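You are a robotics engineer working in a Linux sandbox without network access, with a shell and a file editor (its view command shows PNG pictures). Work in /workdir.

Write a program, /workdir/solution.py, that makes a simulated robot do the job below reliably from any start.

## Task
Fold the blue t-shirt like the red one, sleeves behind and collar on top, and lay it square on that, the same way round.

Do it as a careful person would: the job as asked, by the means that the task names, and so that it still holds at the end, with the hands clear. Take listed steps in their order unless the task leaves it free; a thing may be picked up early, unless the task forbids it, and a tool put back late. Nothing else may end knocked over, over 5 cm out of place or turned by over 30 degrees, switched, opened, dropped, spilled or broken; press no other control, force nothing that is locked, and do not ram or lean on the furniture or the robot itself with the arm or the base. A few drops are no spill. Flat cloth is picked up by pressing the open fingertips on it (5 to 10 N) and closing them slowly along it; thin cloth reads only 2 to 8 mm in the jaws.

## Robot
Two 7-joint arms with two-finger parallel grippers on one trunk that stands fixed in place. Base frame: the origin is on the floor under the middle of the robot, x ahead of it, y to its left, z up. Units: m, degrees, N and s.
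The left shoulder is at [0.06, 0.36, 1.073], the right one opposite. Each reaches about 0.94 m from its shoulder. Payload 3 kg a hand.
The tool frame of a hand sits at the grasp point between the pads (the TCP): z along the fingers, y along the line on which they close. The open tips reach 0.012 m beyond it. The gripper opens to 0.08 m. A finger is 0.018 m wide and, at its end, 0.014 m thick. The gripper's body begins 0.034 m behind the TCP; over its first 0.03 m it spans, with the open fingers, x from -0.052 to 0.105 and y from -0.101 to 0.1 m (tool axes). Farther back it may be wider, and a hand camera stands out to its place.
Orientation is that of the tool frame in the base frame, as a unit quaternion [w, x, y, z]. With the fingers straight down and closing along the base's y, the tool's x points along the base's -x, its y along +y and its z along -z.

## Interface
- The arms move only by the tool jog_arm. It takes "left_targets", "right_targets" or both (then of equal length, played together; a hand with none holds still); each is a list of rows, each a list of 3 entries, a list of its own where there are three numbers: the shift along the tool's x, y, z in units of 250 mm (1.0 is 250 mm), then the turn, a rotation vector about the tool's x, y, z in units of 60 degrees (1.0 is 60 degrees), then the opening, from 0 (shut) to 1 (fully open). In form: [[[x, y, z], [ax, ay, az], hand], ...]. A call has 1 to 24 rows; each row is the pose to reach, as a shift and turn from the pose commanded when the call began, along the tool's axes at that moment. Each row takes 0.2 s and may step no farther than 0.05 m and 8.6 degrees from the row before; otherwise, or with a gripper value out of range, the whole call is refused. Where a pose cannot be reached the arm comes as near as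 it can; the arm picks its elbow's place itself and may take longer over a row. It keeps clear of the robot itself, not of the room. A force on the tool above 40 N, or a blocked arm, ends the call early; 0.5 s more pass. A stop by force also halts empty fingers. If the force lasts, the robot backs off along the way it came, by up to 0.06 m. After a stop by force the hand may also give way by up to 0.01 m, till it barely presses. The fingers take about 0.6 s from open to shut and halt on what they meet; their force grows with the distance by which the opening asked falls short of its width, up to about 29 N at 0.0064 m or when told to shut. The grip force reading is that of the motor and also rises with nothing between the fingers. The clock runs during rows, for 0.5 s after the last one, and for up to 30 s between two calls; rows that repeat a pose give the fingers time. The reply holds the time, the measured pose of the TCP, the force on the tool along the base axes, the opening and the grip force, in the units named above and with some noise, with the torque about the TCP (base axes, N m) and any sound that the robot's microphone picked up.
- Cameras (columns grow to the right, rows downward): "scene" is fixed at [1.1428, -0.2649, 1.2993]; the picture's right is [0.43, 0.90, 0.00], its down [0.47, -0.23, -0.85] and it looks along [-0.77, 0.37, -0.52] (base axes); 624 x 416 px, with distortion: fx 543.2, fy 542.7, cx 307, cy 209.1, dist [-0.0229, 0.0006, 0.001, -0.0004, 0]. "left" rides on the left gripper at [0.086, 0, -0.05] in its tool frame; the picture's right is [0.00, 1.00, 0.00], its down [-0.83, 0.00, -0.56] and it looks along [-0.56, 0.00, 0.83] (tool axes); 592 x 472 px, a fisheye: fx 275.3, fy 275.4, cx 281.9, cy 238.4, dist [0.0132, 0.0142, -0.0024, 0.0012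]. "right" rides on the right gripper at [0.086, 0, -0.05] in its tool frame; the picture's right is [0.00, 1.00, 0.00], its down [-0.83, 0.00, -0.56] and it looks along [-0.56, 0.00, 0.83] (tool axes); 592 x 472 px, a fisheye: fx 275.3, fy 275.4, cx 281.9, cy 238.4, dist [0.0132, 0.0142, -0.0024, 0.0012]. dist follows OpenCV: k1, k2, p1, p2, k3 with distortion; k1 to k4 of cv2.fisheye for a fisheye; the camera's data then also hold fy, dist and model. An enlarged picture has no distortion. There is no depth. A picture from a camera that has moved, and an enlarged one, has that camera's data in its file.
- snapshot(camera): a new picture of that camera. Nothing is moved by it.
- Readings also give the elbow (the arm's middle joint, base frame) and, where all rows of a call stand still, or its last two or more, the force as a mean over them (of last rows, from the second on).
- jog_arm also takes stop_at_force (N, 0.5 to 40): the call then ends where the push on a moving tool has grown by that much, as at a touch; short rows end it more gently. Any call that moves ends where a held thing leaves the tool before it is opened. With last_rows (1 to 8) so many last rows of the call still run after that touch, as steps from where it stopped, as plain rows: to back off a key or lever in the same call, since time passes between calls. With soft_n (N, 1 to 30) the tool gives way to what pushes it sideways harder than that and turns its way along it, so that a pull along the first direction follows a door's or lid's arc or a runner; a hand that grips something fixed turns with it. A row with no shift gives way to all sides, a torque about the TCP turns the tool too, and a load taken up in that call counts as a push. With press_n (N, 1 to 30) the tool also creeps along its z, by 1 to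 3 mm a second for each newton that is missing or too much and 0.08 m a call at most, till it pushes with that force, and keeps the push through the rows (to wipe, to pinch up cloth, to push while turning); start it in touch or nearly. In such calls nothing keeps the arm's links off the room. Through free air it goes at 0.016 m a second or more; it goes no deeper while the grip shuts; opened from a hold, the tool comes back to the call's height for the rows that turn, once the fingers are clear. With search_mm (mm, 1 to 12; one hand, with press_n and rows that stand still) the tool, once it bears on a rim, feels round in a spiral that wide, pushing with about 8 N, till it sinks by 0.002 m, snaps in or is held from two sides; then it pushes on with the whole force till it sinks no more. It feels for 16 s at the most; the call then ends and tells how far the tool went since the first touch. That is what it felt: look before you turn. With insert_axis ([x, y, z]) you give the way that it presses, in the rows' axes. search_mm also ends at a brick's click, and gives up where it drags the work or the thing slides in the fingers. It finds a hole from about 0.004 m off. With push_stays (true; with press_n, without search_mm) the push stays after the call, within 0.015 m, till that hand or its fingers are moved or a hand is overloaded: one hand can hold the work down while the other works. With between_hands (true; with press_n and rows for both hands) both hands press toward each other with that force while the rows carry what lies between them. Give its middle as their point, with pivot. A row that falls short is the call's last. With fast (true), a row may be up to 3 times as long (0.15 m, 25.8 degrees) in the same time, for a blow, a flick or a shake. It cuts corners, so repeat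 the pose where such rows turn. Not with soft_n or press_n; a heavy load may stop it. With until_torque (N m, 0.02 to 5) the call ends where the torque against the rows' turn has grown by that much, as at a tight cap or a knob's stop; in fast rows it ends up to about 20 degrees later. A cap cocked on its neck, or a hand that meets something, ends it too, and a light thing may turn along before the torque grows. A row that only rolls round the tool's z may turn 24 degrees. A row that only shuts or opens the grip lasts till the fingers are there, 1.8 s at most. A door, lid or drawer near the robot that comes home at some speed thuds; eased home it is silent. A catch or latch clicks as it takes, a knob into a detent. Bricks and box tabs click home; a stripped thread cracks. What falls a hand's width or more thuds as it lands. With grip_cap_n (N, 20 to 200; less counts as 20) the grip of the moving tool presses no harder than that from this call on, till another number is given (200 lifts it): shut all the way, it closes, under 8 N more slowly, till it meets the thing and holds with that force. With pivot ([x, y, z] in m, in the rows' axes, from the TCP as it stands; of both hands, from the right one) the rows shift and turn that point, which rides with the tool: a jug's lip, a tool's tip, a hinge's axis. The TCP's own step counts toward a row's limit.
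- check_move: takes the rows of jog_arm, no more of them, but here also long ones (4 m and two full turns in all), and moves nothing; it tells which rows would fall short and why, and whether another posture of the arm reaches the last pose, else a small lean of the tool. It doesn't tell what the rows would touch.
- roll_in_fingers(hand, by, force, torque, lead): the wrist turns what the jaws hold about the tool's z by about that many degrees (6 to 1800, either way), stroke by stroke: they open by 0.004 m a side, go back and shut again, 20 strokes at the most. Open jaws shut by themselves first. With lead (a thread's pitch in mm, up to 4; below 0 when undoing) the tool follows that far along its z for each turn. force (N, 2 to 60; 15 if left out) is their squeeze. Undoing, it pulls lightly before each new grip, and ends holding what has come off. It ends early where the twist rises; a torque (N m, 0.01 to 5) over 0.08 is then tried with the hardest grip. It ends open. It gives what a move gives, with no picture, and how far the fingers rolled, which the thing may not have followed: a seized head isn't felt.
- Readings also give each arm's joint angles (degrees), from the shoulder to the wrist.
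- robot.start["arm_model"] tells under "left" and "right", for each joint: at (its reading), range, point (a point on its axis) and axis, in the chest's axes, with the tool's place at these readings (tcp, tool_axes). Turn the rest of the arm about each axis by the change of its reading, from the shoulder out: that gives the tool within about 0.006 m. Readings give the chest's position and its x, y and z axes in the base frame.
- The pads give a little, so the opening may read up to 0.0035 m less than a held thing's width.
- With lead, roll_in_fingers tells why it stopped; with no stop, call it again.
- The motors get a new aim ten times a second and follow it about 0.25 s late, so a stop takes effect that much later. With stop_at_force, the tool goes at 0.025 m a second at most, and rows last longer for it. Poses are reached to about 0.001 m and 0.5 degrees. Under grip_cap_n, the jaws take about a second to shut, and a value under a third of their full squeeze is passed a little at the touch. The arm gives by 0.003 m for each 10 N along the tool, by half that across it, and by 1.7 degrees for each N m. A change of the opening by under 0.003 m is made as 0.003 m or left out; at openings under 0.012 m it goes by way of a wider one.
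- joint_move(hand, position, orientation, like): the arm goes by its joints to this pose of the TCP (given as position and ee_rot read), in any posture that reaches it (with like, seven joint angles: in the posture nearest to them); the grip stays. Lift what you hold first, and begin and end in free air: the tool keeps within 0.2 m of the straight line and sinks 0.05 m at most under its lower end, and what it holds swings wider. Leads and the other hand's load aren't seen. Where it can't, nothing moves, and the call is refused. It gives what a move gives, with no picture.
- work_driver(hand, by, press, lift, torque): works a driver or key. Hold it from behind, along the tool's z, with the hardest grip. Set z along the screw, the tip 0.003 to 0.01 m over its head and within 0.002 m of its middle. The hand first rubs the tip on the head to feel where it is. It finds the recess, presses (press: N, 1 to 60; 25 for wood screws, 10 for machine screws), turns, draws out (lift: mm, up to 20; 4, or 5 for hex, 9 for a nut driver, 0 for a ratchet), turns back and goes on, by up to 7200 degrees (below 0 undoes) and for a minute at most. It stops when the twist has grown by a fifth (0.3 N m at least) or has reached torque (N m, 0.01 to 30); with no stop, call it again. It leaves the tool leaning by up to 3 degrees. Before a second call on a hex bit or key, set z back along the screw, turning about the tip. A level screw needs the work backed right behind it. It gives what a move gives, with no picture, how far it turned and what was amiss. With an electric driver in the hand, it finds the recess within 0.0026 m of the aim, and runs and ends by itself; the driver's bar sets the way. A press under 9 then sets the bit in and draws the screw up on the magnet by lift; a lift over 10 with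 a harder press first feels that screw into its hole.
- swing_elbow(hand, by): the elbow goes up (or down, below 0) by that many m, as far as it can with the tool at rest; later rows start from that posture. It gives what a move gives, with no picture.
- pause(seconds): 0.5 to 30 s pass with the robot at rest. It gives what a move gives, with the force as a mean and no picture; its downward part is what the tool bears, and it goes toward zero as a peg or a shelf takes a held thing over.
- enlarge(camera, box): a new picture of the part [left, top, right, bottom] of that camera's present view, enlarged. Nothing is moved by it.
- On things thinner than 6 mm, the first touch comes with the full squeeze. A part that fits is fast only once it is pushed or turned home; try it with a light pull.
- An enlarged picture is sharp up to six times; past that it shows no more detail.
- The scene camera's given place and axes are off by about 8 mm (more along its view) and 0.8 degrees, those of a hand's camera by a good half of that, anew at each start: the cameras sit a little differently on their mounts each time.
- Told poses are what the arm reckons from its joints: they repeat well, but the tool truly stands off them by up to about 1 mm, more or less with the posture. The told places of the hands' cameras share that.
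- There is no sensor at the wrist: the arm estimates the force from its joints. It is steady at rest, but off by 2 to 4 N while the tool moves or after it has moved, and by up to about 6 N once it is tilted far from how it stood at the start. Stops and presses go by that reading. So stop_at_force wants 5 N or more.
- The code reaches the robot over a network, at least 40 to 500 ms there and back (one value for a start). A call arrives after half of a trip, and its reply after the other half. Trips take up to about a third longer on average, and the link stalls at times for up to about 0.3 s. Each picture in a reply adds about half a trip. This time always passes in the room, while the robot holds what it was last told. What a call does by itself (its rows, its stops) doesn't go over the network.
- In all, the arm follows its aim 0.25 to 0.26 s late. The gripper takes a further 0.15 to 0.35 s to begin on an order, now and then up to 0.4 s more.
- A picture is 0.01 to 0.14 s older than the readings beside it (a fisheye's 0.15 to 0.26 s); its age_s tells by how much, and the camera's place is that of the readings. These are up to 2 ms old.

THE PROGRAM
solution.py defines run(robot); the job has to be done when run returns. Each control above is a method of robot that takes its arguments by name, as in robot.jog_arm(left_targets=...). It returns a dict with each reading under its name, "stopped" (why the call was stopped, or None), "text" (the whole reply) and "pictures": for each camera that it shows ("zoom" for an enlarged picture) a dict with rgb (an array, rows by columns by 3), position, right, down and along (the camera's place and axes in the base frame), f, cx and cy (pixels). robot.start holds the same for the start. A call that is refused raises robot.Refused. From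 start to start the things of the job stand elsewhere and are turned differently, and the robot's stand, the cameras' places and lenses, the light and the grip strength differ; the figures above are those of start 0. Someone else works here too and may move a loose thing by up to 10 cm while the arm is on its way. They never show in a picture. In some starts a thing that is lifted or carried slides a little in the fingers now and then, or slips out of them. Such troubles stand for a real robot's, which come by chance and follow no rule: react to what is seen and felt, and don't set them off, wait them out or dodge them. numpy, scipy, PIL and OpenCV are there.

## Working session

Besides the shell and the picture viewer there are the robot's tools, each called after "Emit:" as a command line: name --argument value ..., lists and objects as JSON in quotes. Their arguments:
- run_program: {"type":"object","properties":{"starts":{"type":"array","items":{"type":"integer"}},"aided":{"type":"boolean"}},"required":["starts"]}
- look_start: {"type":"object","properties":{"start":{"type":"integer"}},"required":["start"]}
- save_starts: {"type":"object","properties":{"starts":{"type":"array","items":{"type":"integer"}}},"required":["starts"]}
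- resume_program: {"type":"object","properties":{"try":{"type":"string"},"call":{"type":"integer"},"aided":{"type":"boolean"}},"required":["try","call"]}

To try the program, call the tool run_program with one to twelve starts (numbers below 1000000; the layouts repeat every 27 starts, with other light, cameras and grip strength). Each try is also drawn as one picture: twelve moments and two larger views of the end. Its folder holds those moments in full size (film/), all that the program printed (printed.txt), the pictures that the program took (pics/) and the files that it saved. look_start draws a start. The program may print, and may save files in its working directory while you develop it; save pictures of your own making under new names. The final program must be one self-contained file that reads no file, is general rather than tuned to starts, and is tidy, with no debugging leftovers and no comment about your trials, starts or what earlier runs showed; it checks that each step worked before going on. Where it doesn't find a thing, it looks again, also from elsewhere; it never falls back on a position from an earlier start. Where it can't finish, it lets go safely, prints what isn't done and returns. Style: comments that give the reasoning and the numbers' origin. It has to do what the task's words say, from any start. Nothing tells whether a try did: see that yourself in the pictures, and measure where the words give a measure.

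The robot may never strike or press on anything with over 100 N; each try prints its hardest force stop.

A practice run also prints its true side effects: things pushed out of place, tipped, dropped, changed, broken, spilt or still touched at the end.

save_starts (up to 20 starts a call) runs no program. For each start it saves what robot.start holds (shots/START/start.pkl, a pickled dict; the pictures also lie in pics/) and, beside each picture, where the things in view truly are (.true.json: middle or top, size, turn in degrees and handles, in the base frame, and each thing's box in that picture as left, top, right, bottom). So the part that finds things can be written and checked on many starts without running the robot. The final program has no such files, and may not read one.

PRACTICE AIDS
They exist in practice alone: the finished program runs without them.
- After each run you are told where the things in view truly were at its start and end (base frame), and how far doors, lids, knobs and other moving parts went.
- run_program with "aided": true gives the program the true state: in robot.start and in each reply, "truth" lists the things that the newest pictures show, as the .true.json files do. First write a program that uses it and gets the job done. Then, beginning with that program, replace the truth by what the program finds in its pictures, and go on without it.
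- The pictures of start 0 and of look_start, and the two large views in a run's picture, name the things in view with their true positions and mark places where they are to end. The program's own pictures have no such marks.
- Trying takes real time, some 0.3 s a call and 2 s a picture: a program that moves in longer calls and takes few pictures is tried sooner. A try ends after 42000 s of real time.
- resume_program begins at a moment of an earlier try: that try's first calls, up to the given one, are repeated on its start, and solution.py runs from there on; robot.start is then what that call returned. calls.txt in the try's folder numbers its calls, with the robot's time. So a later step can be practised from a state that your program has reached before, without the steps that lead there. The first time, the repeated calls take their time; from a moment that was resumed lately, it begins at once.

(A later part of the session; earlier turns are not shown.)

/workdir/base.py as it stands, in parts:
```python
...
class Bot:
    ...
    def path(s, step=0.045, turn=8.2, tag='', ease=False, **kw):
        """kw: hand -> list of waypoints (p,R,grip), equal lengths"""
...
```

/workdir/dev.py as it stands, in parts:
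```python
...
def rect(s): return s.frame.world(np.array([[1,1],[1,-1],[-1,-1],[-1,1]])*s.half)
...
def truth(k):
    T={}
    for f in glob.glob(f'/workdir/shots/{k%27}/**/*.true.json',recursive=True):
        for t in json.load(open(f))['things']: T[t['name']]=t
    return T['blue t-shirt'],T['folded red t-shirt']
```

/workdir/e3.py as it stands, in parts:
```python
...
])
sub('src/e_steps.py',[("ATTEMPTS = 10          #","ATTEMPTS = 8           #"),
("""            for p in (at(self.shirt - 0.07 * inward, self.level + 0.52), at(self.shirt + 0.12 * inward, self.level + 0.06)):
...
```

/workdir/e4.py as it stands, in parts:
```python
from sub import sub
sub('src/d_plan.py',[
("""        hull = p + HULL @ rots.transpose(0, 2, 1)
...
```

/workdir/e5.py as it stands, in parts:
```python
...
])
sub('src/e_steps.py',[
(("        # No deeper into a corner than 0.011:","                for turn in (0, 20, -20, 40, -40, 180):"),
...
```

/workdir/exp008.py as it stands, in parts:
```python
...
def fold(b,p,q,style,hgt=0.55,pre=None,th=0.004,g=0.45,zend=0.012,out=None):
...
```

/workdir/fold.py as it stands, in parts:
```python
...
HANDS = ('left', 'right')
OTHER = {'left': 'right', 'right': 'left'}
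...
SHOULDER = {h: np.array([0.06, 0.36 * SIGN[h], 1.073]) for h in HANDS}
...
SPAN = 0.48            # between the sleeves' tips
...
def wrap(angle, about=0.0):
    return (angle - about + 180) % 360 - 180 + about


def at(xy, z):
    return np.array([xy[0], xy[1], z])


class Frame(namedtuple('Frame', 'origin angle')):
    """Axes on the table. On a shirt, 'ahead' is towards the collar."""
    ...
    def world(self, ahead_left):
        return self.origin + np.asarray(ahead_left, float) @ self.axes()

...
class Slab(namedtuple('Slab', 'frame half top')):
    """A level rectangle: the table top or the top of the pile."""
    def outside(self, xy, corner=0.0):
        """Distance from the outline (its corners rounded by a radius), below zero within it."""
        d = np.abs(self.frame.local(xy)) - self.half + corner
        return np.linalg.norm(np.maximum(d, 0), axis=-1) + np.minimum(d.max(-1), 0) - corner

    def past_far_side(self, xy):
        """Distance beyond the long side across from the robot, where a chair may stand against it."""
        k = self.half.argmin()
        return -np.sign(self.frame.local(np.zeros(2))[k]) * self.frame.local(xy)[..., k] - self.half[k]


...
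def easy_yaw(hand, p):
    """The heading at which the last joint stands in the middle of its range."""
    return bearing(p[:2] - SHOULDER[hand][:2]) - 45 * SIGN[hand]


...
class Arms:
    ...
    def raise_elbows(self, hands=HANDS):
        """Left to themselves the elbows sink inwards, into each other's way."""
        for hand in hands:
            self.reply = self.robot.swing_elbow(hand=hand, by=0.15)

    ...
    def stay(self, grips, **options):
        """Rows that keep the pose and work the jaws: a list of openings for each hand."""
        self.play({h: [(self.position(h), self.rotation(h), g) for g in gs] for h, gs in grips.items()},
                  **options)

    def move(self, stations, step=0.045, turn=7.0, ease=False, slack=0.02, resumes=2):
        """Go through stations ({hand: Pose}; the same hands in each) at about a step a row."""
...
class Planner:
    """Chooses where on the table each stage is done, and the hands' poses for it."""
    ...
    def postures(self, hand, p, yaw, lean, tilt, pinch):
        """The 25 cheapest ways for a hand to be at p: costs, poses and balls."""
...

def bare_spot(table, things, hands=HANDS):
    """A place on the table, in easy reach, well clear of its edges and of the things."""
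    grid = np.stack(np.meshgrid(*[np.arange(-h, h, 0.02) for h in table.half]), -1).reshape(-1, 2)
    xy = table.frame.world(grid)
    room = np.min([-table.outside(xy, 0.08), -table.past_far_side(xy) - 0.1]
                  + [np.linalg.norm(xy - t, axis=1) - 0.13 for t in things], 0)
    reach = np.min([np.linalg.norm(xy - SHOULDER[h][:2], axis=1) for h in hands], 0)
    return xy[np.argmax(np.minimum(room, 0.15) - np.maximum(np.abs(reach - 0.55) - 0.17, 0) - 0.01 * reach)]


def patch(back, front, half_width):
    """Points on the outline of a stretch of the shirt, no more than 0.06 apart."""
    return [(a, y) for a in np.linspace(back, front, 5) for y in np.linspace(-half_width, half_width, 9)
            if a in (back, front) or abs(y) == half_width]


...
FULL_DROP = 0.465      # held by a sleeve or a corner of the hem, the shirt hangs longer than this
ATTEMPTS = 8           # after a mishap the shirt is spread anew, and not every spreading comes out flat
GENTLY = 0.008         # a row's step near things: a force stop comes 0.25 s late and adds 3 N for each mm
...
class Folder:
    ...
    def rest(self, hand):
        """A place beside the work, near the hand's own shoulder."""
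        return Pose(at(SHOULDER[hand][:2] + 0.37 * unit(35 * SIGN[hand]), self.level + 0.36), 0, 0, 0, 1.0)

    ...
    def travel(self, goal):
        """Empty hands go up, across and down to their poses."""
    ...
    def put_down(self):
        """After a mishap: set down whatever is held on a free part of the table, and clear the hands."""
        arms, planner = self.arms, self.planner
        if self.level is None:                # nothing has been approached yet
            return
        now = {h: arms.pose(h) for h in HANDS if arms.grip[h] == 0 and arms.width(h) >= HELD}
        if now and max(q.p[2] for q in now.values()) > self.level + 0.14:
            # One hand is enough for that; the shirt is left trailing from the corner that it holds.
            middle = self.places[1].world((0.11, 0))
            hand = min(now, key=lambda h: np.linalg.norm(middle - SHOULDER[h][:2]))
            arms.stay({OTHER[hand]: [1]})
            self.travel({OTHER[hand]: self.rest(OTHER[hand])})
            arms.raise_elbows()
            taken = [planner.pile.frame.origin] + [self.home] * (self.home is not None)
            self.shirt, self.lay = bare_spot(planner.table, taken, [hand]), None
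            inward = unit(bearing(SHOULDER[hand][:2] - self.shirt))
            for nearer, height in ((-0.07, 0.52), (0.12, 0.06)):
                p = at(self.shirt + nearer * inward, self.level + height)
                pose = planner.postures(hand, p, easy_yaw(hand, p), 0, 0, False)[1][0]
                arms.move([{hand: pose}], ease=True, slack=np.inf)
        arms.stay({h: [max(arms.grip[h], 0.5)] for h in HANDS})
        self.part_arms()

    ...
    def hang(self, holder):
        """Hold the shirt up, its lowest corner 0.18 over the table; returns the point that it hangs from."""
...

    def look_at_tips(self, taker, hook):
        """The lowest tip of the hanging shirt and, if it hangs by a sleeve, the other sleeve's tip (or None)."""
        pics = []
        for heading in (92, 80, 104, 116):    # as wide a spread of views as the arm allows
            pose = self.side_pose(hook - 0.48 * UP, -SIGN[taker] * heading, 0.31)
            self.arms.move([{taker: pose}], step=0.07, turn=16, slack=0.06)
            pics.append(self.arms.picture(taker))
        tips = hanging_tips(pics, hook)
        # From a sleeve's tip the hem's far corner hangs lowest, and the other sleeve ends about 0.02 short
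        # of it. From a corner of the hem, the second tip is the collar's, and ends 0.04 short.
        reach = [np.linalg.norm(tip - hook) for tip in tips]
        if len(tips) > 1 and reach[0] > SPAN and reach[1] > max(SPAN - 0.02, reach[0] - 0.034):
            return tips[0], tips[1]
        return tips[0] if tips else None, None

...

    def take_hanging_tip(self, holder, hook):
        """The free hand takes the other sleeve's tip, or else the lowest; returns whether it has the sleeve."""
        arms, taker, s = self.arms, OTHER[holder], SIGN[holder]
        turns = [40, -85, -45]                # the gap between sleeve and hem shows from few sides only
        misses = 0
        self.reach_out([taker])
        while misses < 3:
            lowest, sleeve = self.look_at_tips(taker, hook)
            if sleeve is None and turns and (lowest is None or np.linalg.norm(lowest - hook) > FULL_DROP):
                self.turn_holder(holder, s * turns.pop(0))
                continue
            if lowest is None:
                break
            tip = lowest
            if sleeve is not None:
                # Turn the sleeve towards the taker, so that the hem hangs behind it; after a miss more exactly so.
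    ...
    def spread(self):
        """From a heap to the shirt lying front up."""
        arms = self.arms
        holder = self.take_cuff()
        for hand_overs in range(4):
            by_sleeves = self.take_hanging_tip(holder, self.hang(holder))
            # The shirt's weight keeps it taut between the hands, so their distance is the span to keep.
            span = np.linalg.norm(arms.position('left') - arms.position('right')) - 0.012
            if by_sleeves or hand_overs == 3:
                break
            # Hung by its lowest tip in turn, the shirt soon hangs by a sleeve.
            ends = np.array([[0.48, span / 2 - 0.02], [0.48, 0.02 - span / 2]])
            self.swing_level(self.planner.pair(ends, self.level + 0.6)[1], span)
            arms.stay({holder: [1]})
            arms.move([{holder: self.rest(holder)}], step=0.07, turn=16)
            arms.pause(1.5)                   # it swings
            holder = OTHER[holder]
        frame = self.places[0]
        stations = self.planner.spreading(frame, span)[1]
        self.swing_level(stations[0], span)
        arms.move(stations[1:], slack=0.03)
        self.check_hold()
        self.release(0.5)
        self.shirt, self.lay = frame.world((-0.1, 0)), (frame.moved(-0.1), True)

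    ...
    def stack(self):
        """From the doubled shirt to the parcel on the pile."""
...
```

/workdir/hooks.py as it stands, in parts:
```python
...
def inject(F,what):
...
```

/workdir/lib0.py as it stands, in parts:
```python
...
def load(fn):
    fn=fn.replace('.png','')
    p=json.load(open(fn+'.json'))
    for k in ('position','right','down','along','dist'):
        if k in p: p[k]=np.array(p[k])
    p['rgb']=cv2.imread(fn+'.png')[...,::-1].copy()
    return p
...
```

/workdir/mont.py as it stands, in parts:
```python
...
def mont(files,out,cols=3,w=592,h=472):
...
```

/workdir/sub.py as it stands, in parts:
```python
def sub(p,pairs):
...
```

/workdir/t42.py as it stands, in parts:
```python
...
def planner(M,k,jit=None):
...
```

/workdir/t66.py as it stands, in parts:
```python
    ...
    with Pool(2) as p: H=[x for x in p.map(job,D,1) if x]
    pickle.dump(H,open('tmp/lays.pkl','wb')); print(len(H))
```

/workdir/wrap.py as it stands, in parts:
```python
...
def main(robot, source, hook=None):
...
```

View /workdir/tmp/a.jpg

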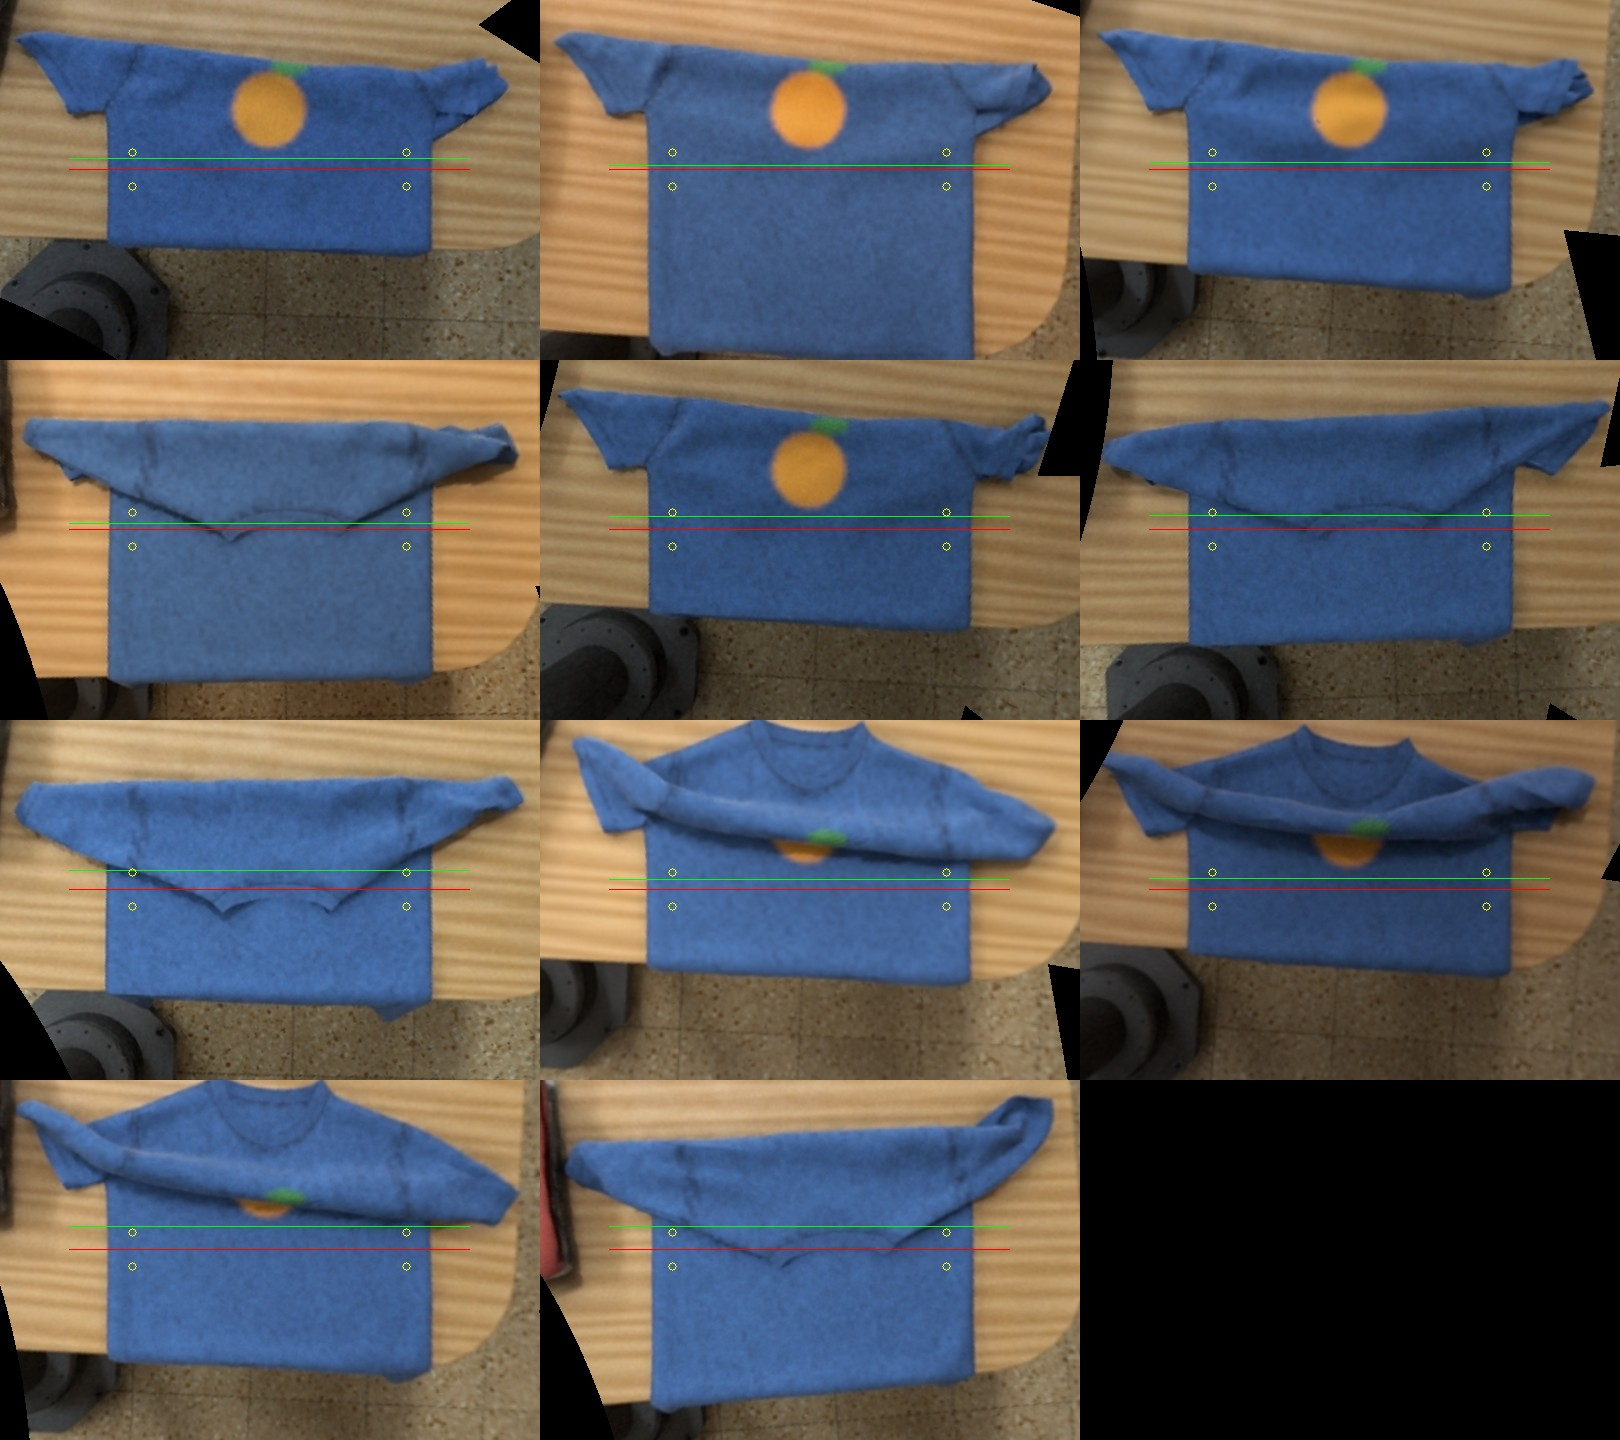

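```bash
cd /workdir && cat > e6.py <<'E'
from sub import sub
sub('src/d_plan.py',[(("""

def bare_spot(""","def patch("),'''
    def setting_down(self, hands, things):
        """One of the hands, and two poses in which it leaves the hanging shirt trailing over the bare table."""
        xy, room = free_room(self.table, things, 0.04)
        # Falling off the table is worse than touching the pile; a slumped shirt is about 0.24 wide.
        lying = 20 * np.maximum(0.12 - room, 0) + 80 * np.maximum(self.table.outside(xy, 0.08) + 0.12, 0)
        ways = []
        for hand in hands:
            high, low = ([self.postures(hand, at(p, self.table.top + height), easy_yaw(hand, p), 0, 0, False)
                          for p in xy] for height in (0.52, 0.06))
            first, last = (lying + [cost[0] for cost, _, _ in row] for row in (high, low))
            cost = first[:, None] + last + 10 * np.abs(np.linalg.norm(xy[:, None] - xy, axis=-1) - 0.19)
            i, j = np.unravel_index(cost.argmin(), cost.shape)
            ways.append((cost[i, j], hand, (high[i][1][0], low[j][1][0])))
        return min(ways, key=lambda way: way[0])[1:]


def free_room(table, things, step):
    """Points all over the table, and how far each is from its edges, a chair and the things."""
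    xy = table.frame.world(np.stack(np.meshgrid(*[np.arange(-h, h, step) for h in table.half]), -1).reshape(-1, 2))
    return xy, np.min([-table.outside(xy, 0.08), -table.past_far_side(xy) - 0.1]
                      + [np.linalg.norm(xy - t, axis=1) - 0.13 for t in things], 0)


def bare_spot(table, things):
    """A place on the table, in easy reach, well clear of its edges and of the things."""
    xy, room = free_room(table, things, 0.02)
    reach = np.min([np.linalg.norm(xy - SHOULDER[h][:2], axis=1) for h in HANDS], 0)
    return xy[np.argmax(np.minimum(room, 0.15) - np.maximum(np.abs(reach - 0.55) - 0.17, 0) - 0.01 * reach)]


''')])
sub('src/e_steps.py',[
(("            middle = self.places[1].world((0.11, 0))","        arms.stay({h: [max(arms.grip[h], 0.5)]"),
'''            hand, poses = planner.setting_down(now, [planner.pile.frame.origin] + [self.home] * (self.home is not None))
            self.shirt, self.lay = np.mean([q.p[:2] for q in poses], 0), None
            arms.stay({OTHER[hand]: [1]})
            self.travel({OTHER[hand]: self.rest(OTHER[hand])})
            arms.raise_elbows()
            for pose in poses:
                arms.move([{hand: pose}], ease=True, slack=np.inf)
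'''),
("def look_at_tips(self, taker, hook):","def look_at_tips(self, taker, hook, doubt):"),
("if len(tips) > 1 and reach[0] > SPAN and reach[1] > max(SPAN - 0.02, reach[0] - 0.034):",
 "if len(tips) > 1 and reach[0] + doubt > SPAN and reach[1] + doubt > max(SPAN - 0.02, reach[0] - 0.034):"),
("def take_hanging_tip(self, holder, hook):","def take_hanging_tip(self, holder, hook, doubt):"),
("self.look_at_tips(taker, hook)","self.look_at_tips(taker, hook, doubt)"),
("""            by_sleeves = self.take_hanging_tip(holder, self.hang(holder))
""","""            # A sleeve that was caught in the air is held up to 0.03 from its tip, and the other one ends
            # higher by as much. Allow for that once sleeve and hem begin to take turns.
            by_sleeves = self.take_hanging_tip(holder, self.hang(holder), 0.03 * (hand_overs > 1))
"""),
("ATTEMPTS = 8           #","ATTEMPTS = 10          #"),
])
E
python3 e6.py; python3 -c "import dev"; awk 'length>120' fold.py; grep -n "def setting_down" -B6 fold.py; grep -n "^def strain" -A14 fold.py
cat > t69.py <<'E'
from un import *
import time
H=pickle.load(open('tmp/lays.pkl','rb')); seen=set(); ims=[]
for d,table,places,looks in H[::-1]:
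    k=int(d.split('start')[1].split('_')[0])%27
    if k in seen: continue
    seen.add(k); r=truth(k)[1]; pile=F.Slab(F.Frame(np.array(r['centre'][:2]),r['yaw']+90),np.array([0.114,0.095]),0.7665); P=F.Planner(table,pile)
    a=np.full((200,300,3),255,'u1'); px=lambda p:np.round(np.stack([150-np.array(p)[...,1]*170,220-np.array(p)[...,0]*170],-1)).astype('i4')
    cv2.polylines(a,[px(rect(table))],True,(0,0,0)); cv2.fillPoly(a,[px(rect(pile))],(150,150,255)); s=f'L{k}'
    for h,c in(('left',(0,160,0)),('right',(255,0,0))):
        t=time.time(); _,ps=P.setting_down([h],[pile.frame.origin]); t=time.time()-t
        cv2.arrowedLine(a,*[tuple(px(q.p).tolist()) for q in ps],c,2)
        s+=f' | {h} edge {[round(float(-table.outside(q.p[:2],0.08)),2) for q in ps]} pile {[round(float(pile.outside(q.p[:2])),2) for q in ps]} cost {[round(float(P.postures(h,F.at(q.p,table.top+z),q.yaw,0,0,False)[0][0]),1) for q,z in zip(ps,(0.52,0.06))]} z {ps[1].p[2]-table.top:.2f}'
    cv2.putText(a,f'L{k}',(3,14),0,0.5,(0,0,0)); ims.append(a); print(s,round(t,1))
mont.mont(ims,'tmp/a.jpg',6,300,200)
E
python3 t69.py
```

```text
1021-
1022-        def exact(frame):
1023-            return (self.halving(frame)[0] + self.side_hold(frame.moved(0.01), stacking_costs)[0]
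1024-                    + abs(wrap(frame.angle - self.pile.frame.angle)) / 300)
1025-        return self.search(rough, exact)
1026-
1027:    def setting_down(self, hands, things):
676:def strain(hand, p, yaw, stretch):
677-    """Cost of a posture: nothing in comfort, 2 and more for a pose that won't be reached."""
678-    twist = np.abs(wrap(yaw - easy_yaw(hand, p)))
679-    return (200 * np.maximum(stretch - LONGEST, 0) + 50 * np.maximum(SHORTEST - stretch, 0)
680-            + np.maximum(twist - WRIST_RANGE + 10, 0) / 6)
681-
682-
683-class Arms:
684-    """Moves in the base frame, each made as one call so that cloth is carried smoothly."""
685-
686-    def __init__(self, robot):
687-        self.robot, self.reply = robot, robot.start
688-        self.grip = {h: min(1.0, self.width(h) / 0.08) for h in HANDS}
689-        self.mounts = {h: np.zeros(6) for h in HANDS}
690-
L11 | left edge [0.12, 0.24] pile [0.13, 0.18] cost [0.0, 0.0] z 0.06 | right edge [0.16, 0.16] pile [0.13, 0.33] cost [0.0, 0.0] z 0.06 0.5
L7 | left edge [0.12, 0.12] pile [0.17, 0.36] cost [0.0, 0.0] z 0.06 | right edge [0.12, 0.12] pile [0.48, 0.28] cost [0.0, 0.0] z 0.06 0.4
L1 | left edge [0.28, 0.16] pile [0.14, 0.31] cost [0.0, 0.0] z 0.06 | right edge [0.12, 0.24] pile [0.31, 0.14] cost [0.0, 0.0] z 0.06 0.4
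L26 | left edge [0.12, 0.24] pile [0.14, 0.15] cost [0.1, 0.0] z 0.06 | right edge [0.12, 0.28] pile [0.3, 0.19] cost [0.0, 0.0] z 0.06 0.4
L23 | left edge [0.12, 0.24] pile [0.14, 0.19] cost [0.0, 0.0] z 0.06 | right edge [0.12, 0.12] pile [0.14, 0.34] cost [0.0, 0.0] z 0.06 0.4
L21 | left edge [0.12, 0.28] pile [0.12, 0.21] cost [0.0, 0.0] z 0.06 | right edge [0.12, 0.12] pile [0.12, 0.32] cost [0.0, 0.0] z 0.06 0.4
L19 | left edge [0.12, 0.15] pile [0.09, 0.15] cost [0.3, 0.4] z 0.06 | right edge [0.12, 0.16] pile [0.35, 0.15] cost [0.0, 0.0] z 0.06 0.4
L17 | left edge [0.12, 0.12] pile [0.11, 0.31] cost [0.0, 0.0] z 0.06 | right edge [0.12, 0.12] pile [0.11, 0.31] cost [0.0, 0.0] z 0.06 0.6
L15 | left edge [0.27, 0.12] pile [0.14, 0.15] cost [0.6, 0.0] z 0.06 | right edge [0.16, 0.16] pile [0.35, 0.15] cost [0.0, 0.0] z 0.06 0.4
L14 | left edge [0.12, 0.23] pile [0.11, 0.18] cost [0.0, 0.0] z 0.06 | right edge [0.12, 0.12] pile [0.11, 0.31] cost [0.0, 0.0] z 0.06 0.6
L12 | left edge [0.24, 0.12] pile [0.11, 0.15] cost [0.4, 0.1] z 0.06 | right edge [0.12, 0.12] pile [0.15, 0.35] cost [0.1, 0.0] z 0.06 0.4
L25 | left edge [0.12, 0.24] pile [0.19, 0.16] cost [0.1, 0.0] z 0.06 | right edge [0.12, 0.12] pile [0.19, 0.38] cost [0.1, 0.1] z 0.06 0.6
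L24 | left edge [0.12, 0.24] pile [0.16, 0.18] cost [0.1, 0.0] z 0.06 | right edge [0.12, 0.12] pile [0.16, 0.36] cost [0.1, 0.0] z 0.06 0.4
L16 | left edge [0.12, 0.28] pile [0.12, 0.2] cost [0.0, 0.0] z 0.06 | right edge [0.12, 0.28] pile [0.28, 0.16] cost [0.0, 0.0] z 0.06 0.6
L13 | left edge [0.12, 0.27] pile [0.12, 0.26] cost [0.0, 0.0] z 0.06 | right edge [0.12, 0.12] pile [0.12, 0.32] cost [0.0, 0.0] z 0.06 0.4
L8 | left edge [0.12, 0.28] pile [0.15, 0.18] cost [0.0, 0.0] z 0.06 | right edge [0.12, 0.12] pile [0.15, 0.34] cost [0.0, 0.0] z 0.06 0.6
L4 | left edge [0.12, 0.12] pile [0.11, 0.29] cost [0.0, 0.0] z 0.06 | right edge [0.12, 0.12] pile [0.11, 0.29] cost [0.0, 0.0] z 0.06 0.4
L3 | left edge [0.12, 0.28] pile [0.15, 0.19] cost [0.0, 0.0] z 0.06 | right edge [0.12, 0.12] pile [0.15, 0.34] cost [0.0, 0.0] z 0.06 0.6
L2 | left edge [0.12, 0.23] pile [0.16, 0.14] cost [0.1, 0.0] z 0.06 | right edge [0.12, 0.27] pile [0.32, 0.18] cost [0.0, 0.0] z 0.06 0.5
L10 | left edge [0.12, 0.12] pile [0.16, 0.36] cost [0.0, 0.0] z 0.06 | right edge [0.12, 0.12] pile [0.16, 0.36] cost [0.0, 0.0] z 0.06 0.7
L5 | left edge [0.27, 0.12] pile [0.1, 0.16] cost [0.6, 0.1] z 0.06 | right edge [0.12, 0.27] pile [0.32, 0.19] cost [0.0, 0.0] z 0.06 0.4
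L9 | left edge [0.28, 0.16] pile [0.17, 0.3] cost [0.0, 0.0] z 0.06 | right edge [0.16, 0.16] pile [0.14, 0.34] cost [0.0, 0.0] z 0.06 0.7
L6 | left edge [0.12, 0.24] pile [0.17, 0.14] cost [0.2, 0.1] z 0.06 | right edge [0.16, 0.16] pile [0.16, 0.35] cost [0.0, 0.0] z 0.06 0.7
L0 | left edge [0.12, 0.24] pile [0.18, 0.14] cost [0.1, 0.0] z 0.06 | right edge [0.12, 0.12] pile [0.18, 0.38] cost [0.1, 0.0] z 0.06 0.7
L20 | left edge [0.12, 0.12] pile [0.14, 0.34] cost [0.0, 0.0] z 0.06 | right edge [0.12, 0.12] pile [0.14, 0.34] cost [0.1, 0.0] z 0.06 0.6
L22 | left edge [0.12, 0.24] pile [0.14, 0.2] cost [0.1, 0.0] z 0.06 | right edge [0.12, 0.12] pile [0.14, 0.34] cost [0.1, 0.0] z 0.06 0.6
L18 | left edge [0.12, 0.23] pile [0.17, 0.18] cost [0.0, 0.0] z 0.06 | right edge [0.12, 0.12] pile [0.25, 0.45] cost [0.0, 0.0] z 0.06 0.6
```

View /workdir/tmp/a.jpg

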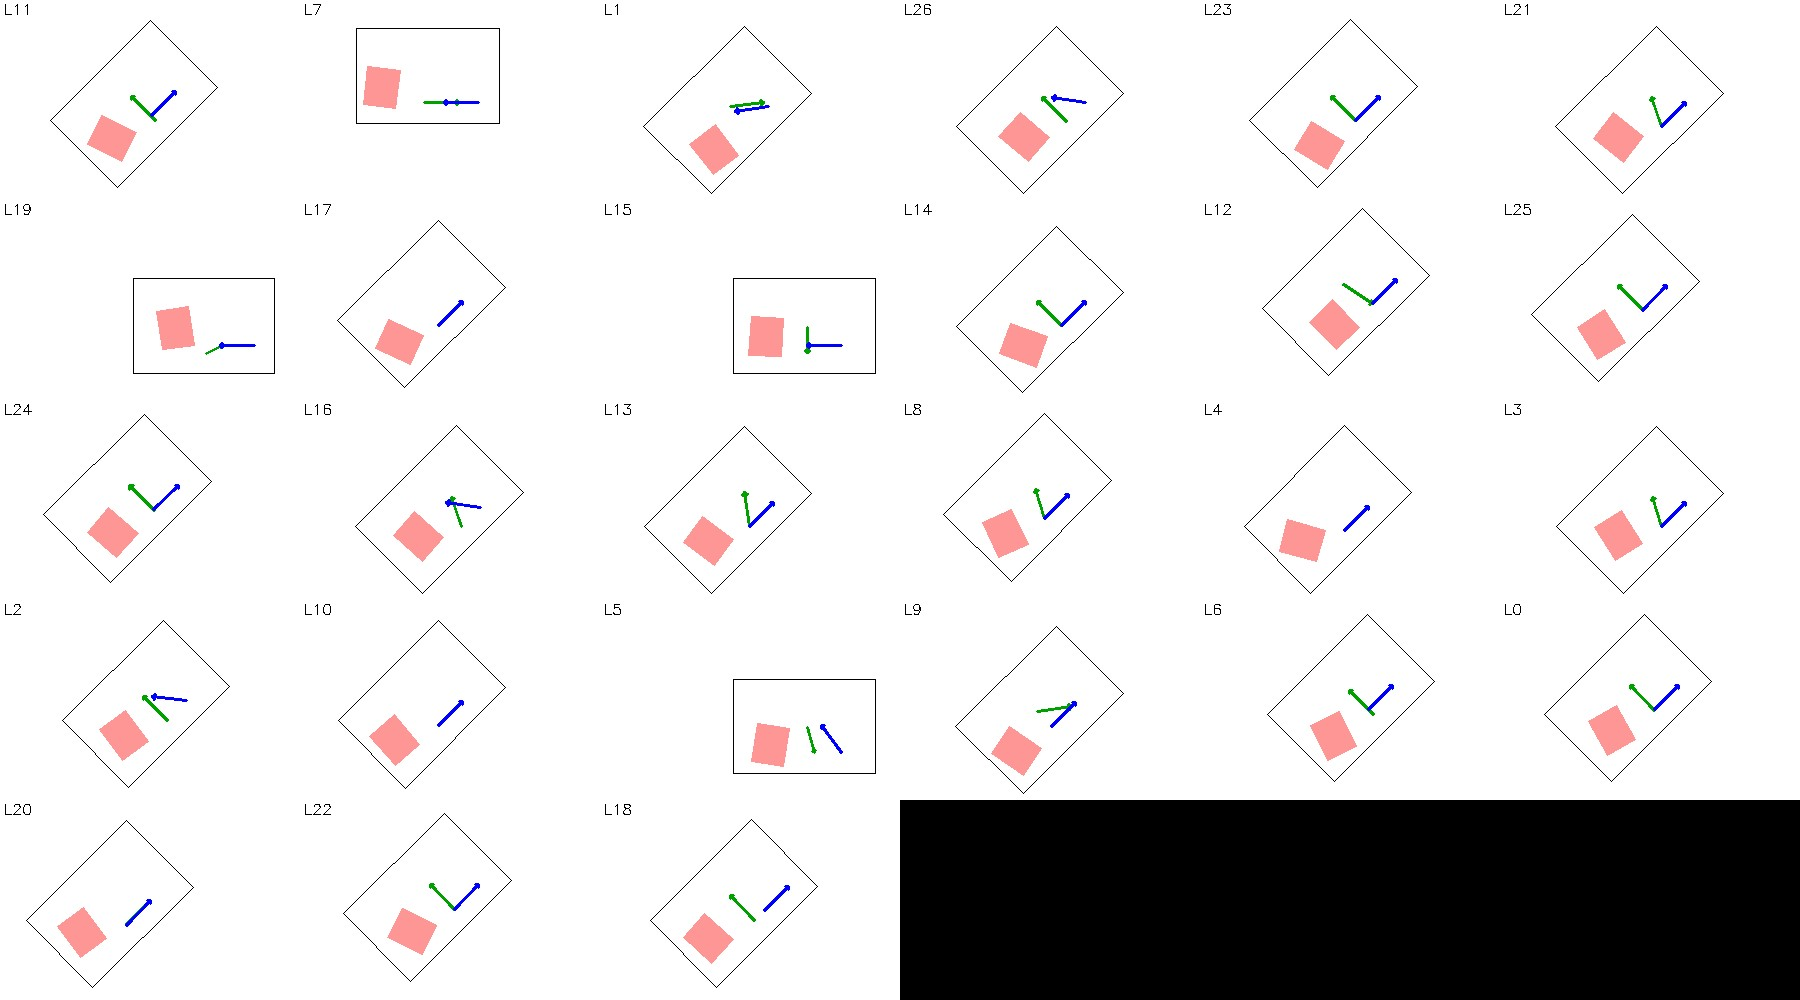

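```bash
cd /workdir && python3 - <<'E'
from sub import sub
sub('src/d_plan.py',[("lying = 20 * np.maximum(0.12 - room, 0) + 80","lying = 12 * np.maximum(0.16 - room, 0) + 80")])
E
python3 t69.py | cut -c1-150; cp -r src src_046
cat > solution.py <<'E'
import sys; sys.path.insert(0,'/workdir')
import wrap, hooks
W={959:'drop',964:'drop',969:'slip_stack',961:'slip_stack',957:'slip_halve',958:'slip_stack',960:'drop',962:'halve',965:'halve',971:'stack',991:'stack',968:'stack'}
def hook(F,spy,k):
    F.ATTEMPTS=4
    hooks.inject(F,W[k])
def run(robot): wrap.main(robot,open('/workdir/fold.py').read(),hook)
E
python3 -c "print([(k,k%27) for k in (957,958,959,960,961,962,964,965,968,969,971,991)])"; df -h /workdir | tail -1
```

```text
L11 | left edge [0.24, 0.16] pile [0.18, 0.21] cost [0.1, 0.0] z 0.06 | right edge [0.16, 0.15] pile [0.17, 0.37] cost [0.1, 0.0] z 0.06 0.6
L7 | left edge [0.16, 0.16] pile [0.2, 0.4] cost [0.1, 0.1] z 0.06 | right edge [0.16, 0.16] pile [0.44, 0.24] cost [0.1, 0.1] z 0.06 0.5
L1 | left edge [0.28, 0.16] pile [0.18, 0.31] cost [0.1, 0.0] z 0.06 | right edge [0.16, 0.19] pile [0.19, 0.34] cost [0.0, 0.1] z 0.06 0.5
L26 | left edge [0.24, 0.16] pile [0.15, 0.22] cost [0.2, 0.0] z 0.06 | right edge [0.16, 0.15] pile [0.18, 0.35] cost [0.0, 0.0] z 0.06 0.4
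L23 | left edge [0.24, 0.16] pile [0.15, 0.23] cost [0.1, 0.0] z 0.06 | right edge [0.16, 0.16] pile [0.19, 0.38] cost [0.1, 0.0] z 0.06 0.8
L21 | left edge [0.24, 0.16] pile [0.17, 0.24] cost [0.2, 0.0] z 0.06 | right edge [0.16, 0.16] pile [0.2, 0.36] cost [0.0, 0.0] z 0.06 0.6
L19 | left edge [0.12, 0.15] pile [0.04, 0.15] cost [0.1, 0.4] z 0.06 | right edge [0.16, 0.16] pile [0.33, 0.15] cost [0.0, 0.0] z 0.06 0.7
L17 | left edge [0.28, 0.16] pile [0.18, 0.31] cost [0.1, 0.1] z 0.06 | right edge [0.16, 0.16] pile [0.18, 0.39] cost [0.1, 0.0] z 0.06 0.6
L15 | left edge [0.25, 0.16] pile [0.1, 0.19] cost [0.6, 0.2] z 0.06 | right edge [0.16, 0.28] pile [0.35, 0.19] cost [0.0, 0.0] z 0.06 0.5
L14 | left edge [0.23, 0.16] pile [0.17, 0.23] cost [0.1, 0.0] z 0.06 | right edge [0.16, 0.27] pile [0.31, 0.19] cost [0.1, 0.0] z 0.06 0.5
L12 | left edge [0.24, 0.16] pile [0.11, 0.19] cost [0.4, 0.3] z 0.06 | right edge [0.16, 0.24] pile [0.35, 0.19] cost [0.4, 0.1] z 0.06 0.4
L25 | left edge [0.28, 0.16] pile [0.16, 0.3] cost [0.2, 0.1] z 0.06 | right edge [0.16, 0.16] pile [0.18, 0.37] cost [0.3, 0.2] z 0.06 0.6
L24 | left edge [0.24, 0.16] pile [0.14, 0.21] cost [0.2, 0.0] z 0.06 | right edge [0.16, 0.16] pile [0.2, 0.37] cost [0.2, 0.1] z 0.06 0.6
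L16 | left edge [0.24, 0.16] pile [0.17, 0.24] cost [0.2, 0.0] z 0.06 | right edge [0.16, 0.16] pile [0.2, 0.36] cost [0.0, 0.0] z 0.06 0.7
L13 | left edge [0.16, 0.23] pile [0.16, 0.3] cost [0.0, 0.1] z 0.06 | right edge [0.16, 0.19] pile [0.16, 0.33] cost [0.0, 0.1] z 0.06 0.6
L8 | left edge [0.24, 0.16] pile [0.14, 0.25] cost [0.2, 0.0] z 0.06 | right edge [0.16, 0.16] pile [0.21, 0.4] cost [0.2, 0.1] z 0.06 0.6
L4 | left edge [0.27, 0.16] pile [0.17, 0.28] cost [0.1, 0.0] z 0.06 | right edge [0.16, 0.16] pile [0.16, 0.36] cost [0.0, 0.0] z 0.06 0.6
L3 | left edge [0.12, 0.28] pile [0.15, 0.19] cost [0.0, 0.0] z 0.06 | right edge [0.16, 0.15] pile [0.22, 0.36] cost [0.0, 0.0] z 0.06 0.4
L2 | left edge [0.23, 0.16] pile [0.14, 0.24] cost [0.2, 0.1] z 0.06 | right edge [0.16, 0.16] pile [0.2, 0.4] cost [0.0, 0.0] z 0.06 0.7
L10 | left edge [0.24, 0.16] pile [0.19, 0.35] cost [0.0, 0.1] z 0.06 | right edge [0.16, 0.16] pile [0.19, 0.39] cost [0.1, 0.0] z 0.06 0.6
L5 | left edge [0.24, 0.15] pile [0.08, 0.2] cost [0.6, 0.4] z 0.06 | right edge [0.16, 0.27] pile [0.36, 0.19] cost [0.0, 0.0] z 0.06 0.6
L9 | left edge [0.28, 0.16] pile [0.21, 0.3] cost [0.1, 0.0] z 0.06 | right edge [0.16, 0.16] pile [0.18, 0.38] cost [0.0, 0.0] z 0.06 0.4
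L6 | left edge [0.16, 0.24] pile [0.19, 0.14] cost [0.4, 0.1] z 0.06 | right edge [0.16, 0.15] pile [0.19, 0.38] cost [0.0, 0.0] z 0.06 0.5
L0 | left edge [0.16, 0.24] pile [0.25, 0.14] cost [0.4, 0.0] z 0.06 | right edge [0.16, 0.16] pile [0.21, 0.36] cost [0.2, 0.1] z 0.06 0.4
L20 | left edge [0.24, 0.16] pile [0.21, 0.38] cost [0.1, 0.1] z 0.06 | right edge [0.16, 0.16] pile [0.18, 0.38] cost [0.2, 0.1] z 0.06 0.5
L22 | left edge [0.24, 0.16] pile [0.16, 0.18] cost [0.2, 0.0] z 0.06 | right edge [0.16, 0.16] pile [0.18, 0.34] cost [0.2, 0.1] z 0.06 0.4
L18 | left edge [0.16, 0.27] pile [0.17, 0.3] cost [0.0, 0.1] z 0.06 | right edge [0.16, 0.16] pile [0.21, 0.41] cost [0.1, 0.0] z 0.06 0.5
[(957, 12), (958, 13), (959, 14), (960, 15), (961, 16), (962, 17), (964, 19), (965, 20), (968, 23), (969, 24), (971, 26), (991, 19)]
/dev/vda        252G  4.8G   77G   6% /
```

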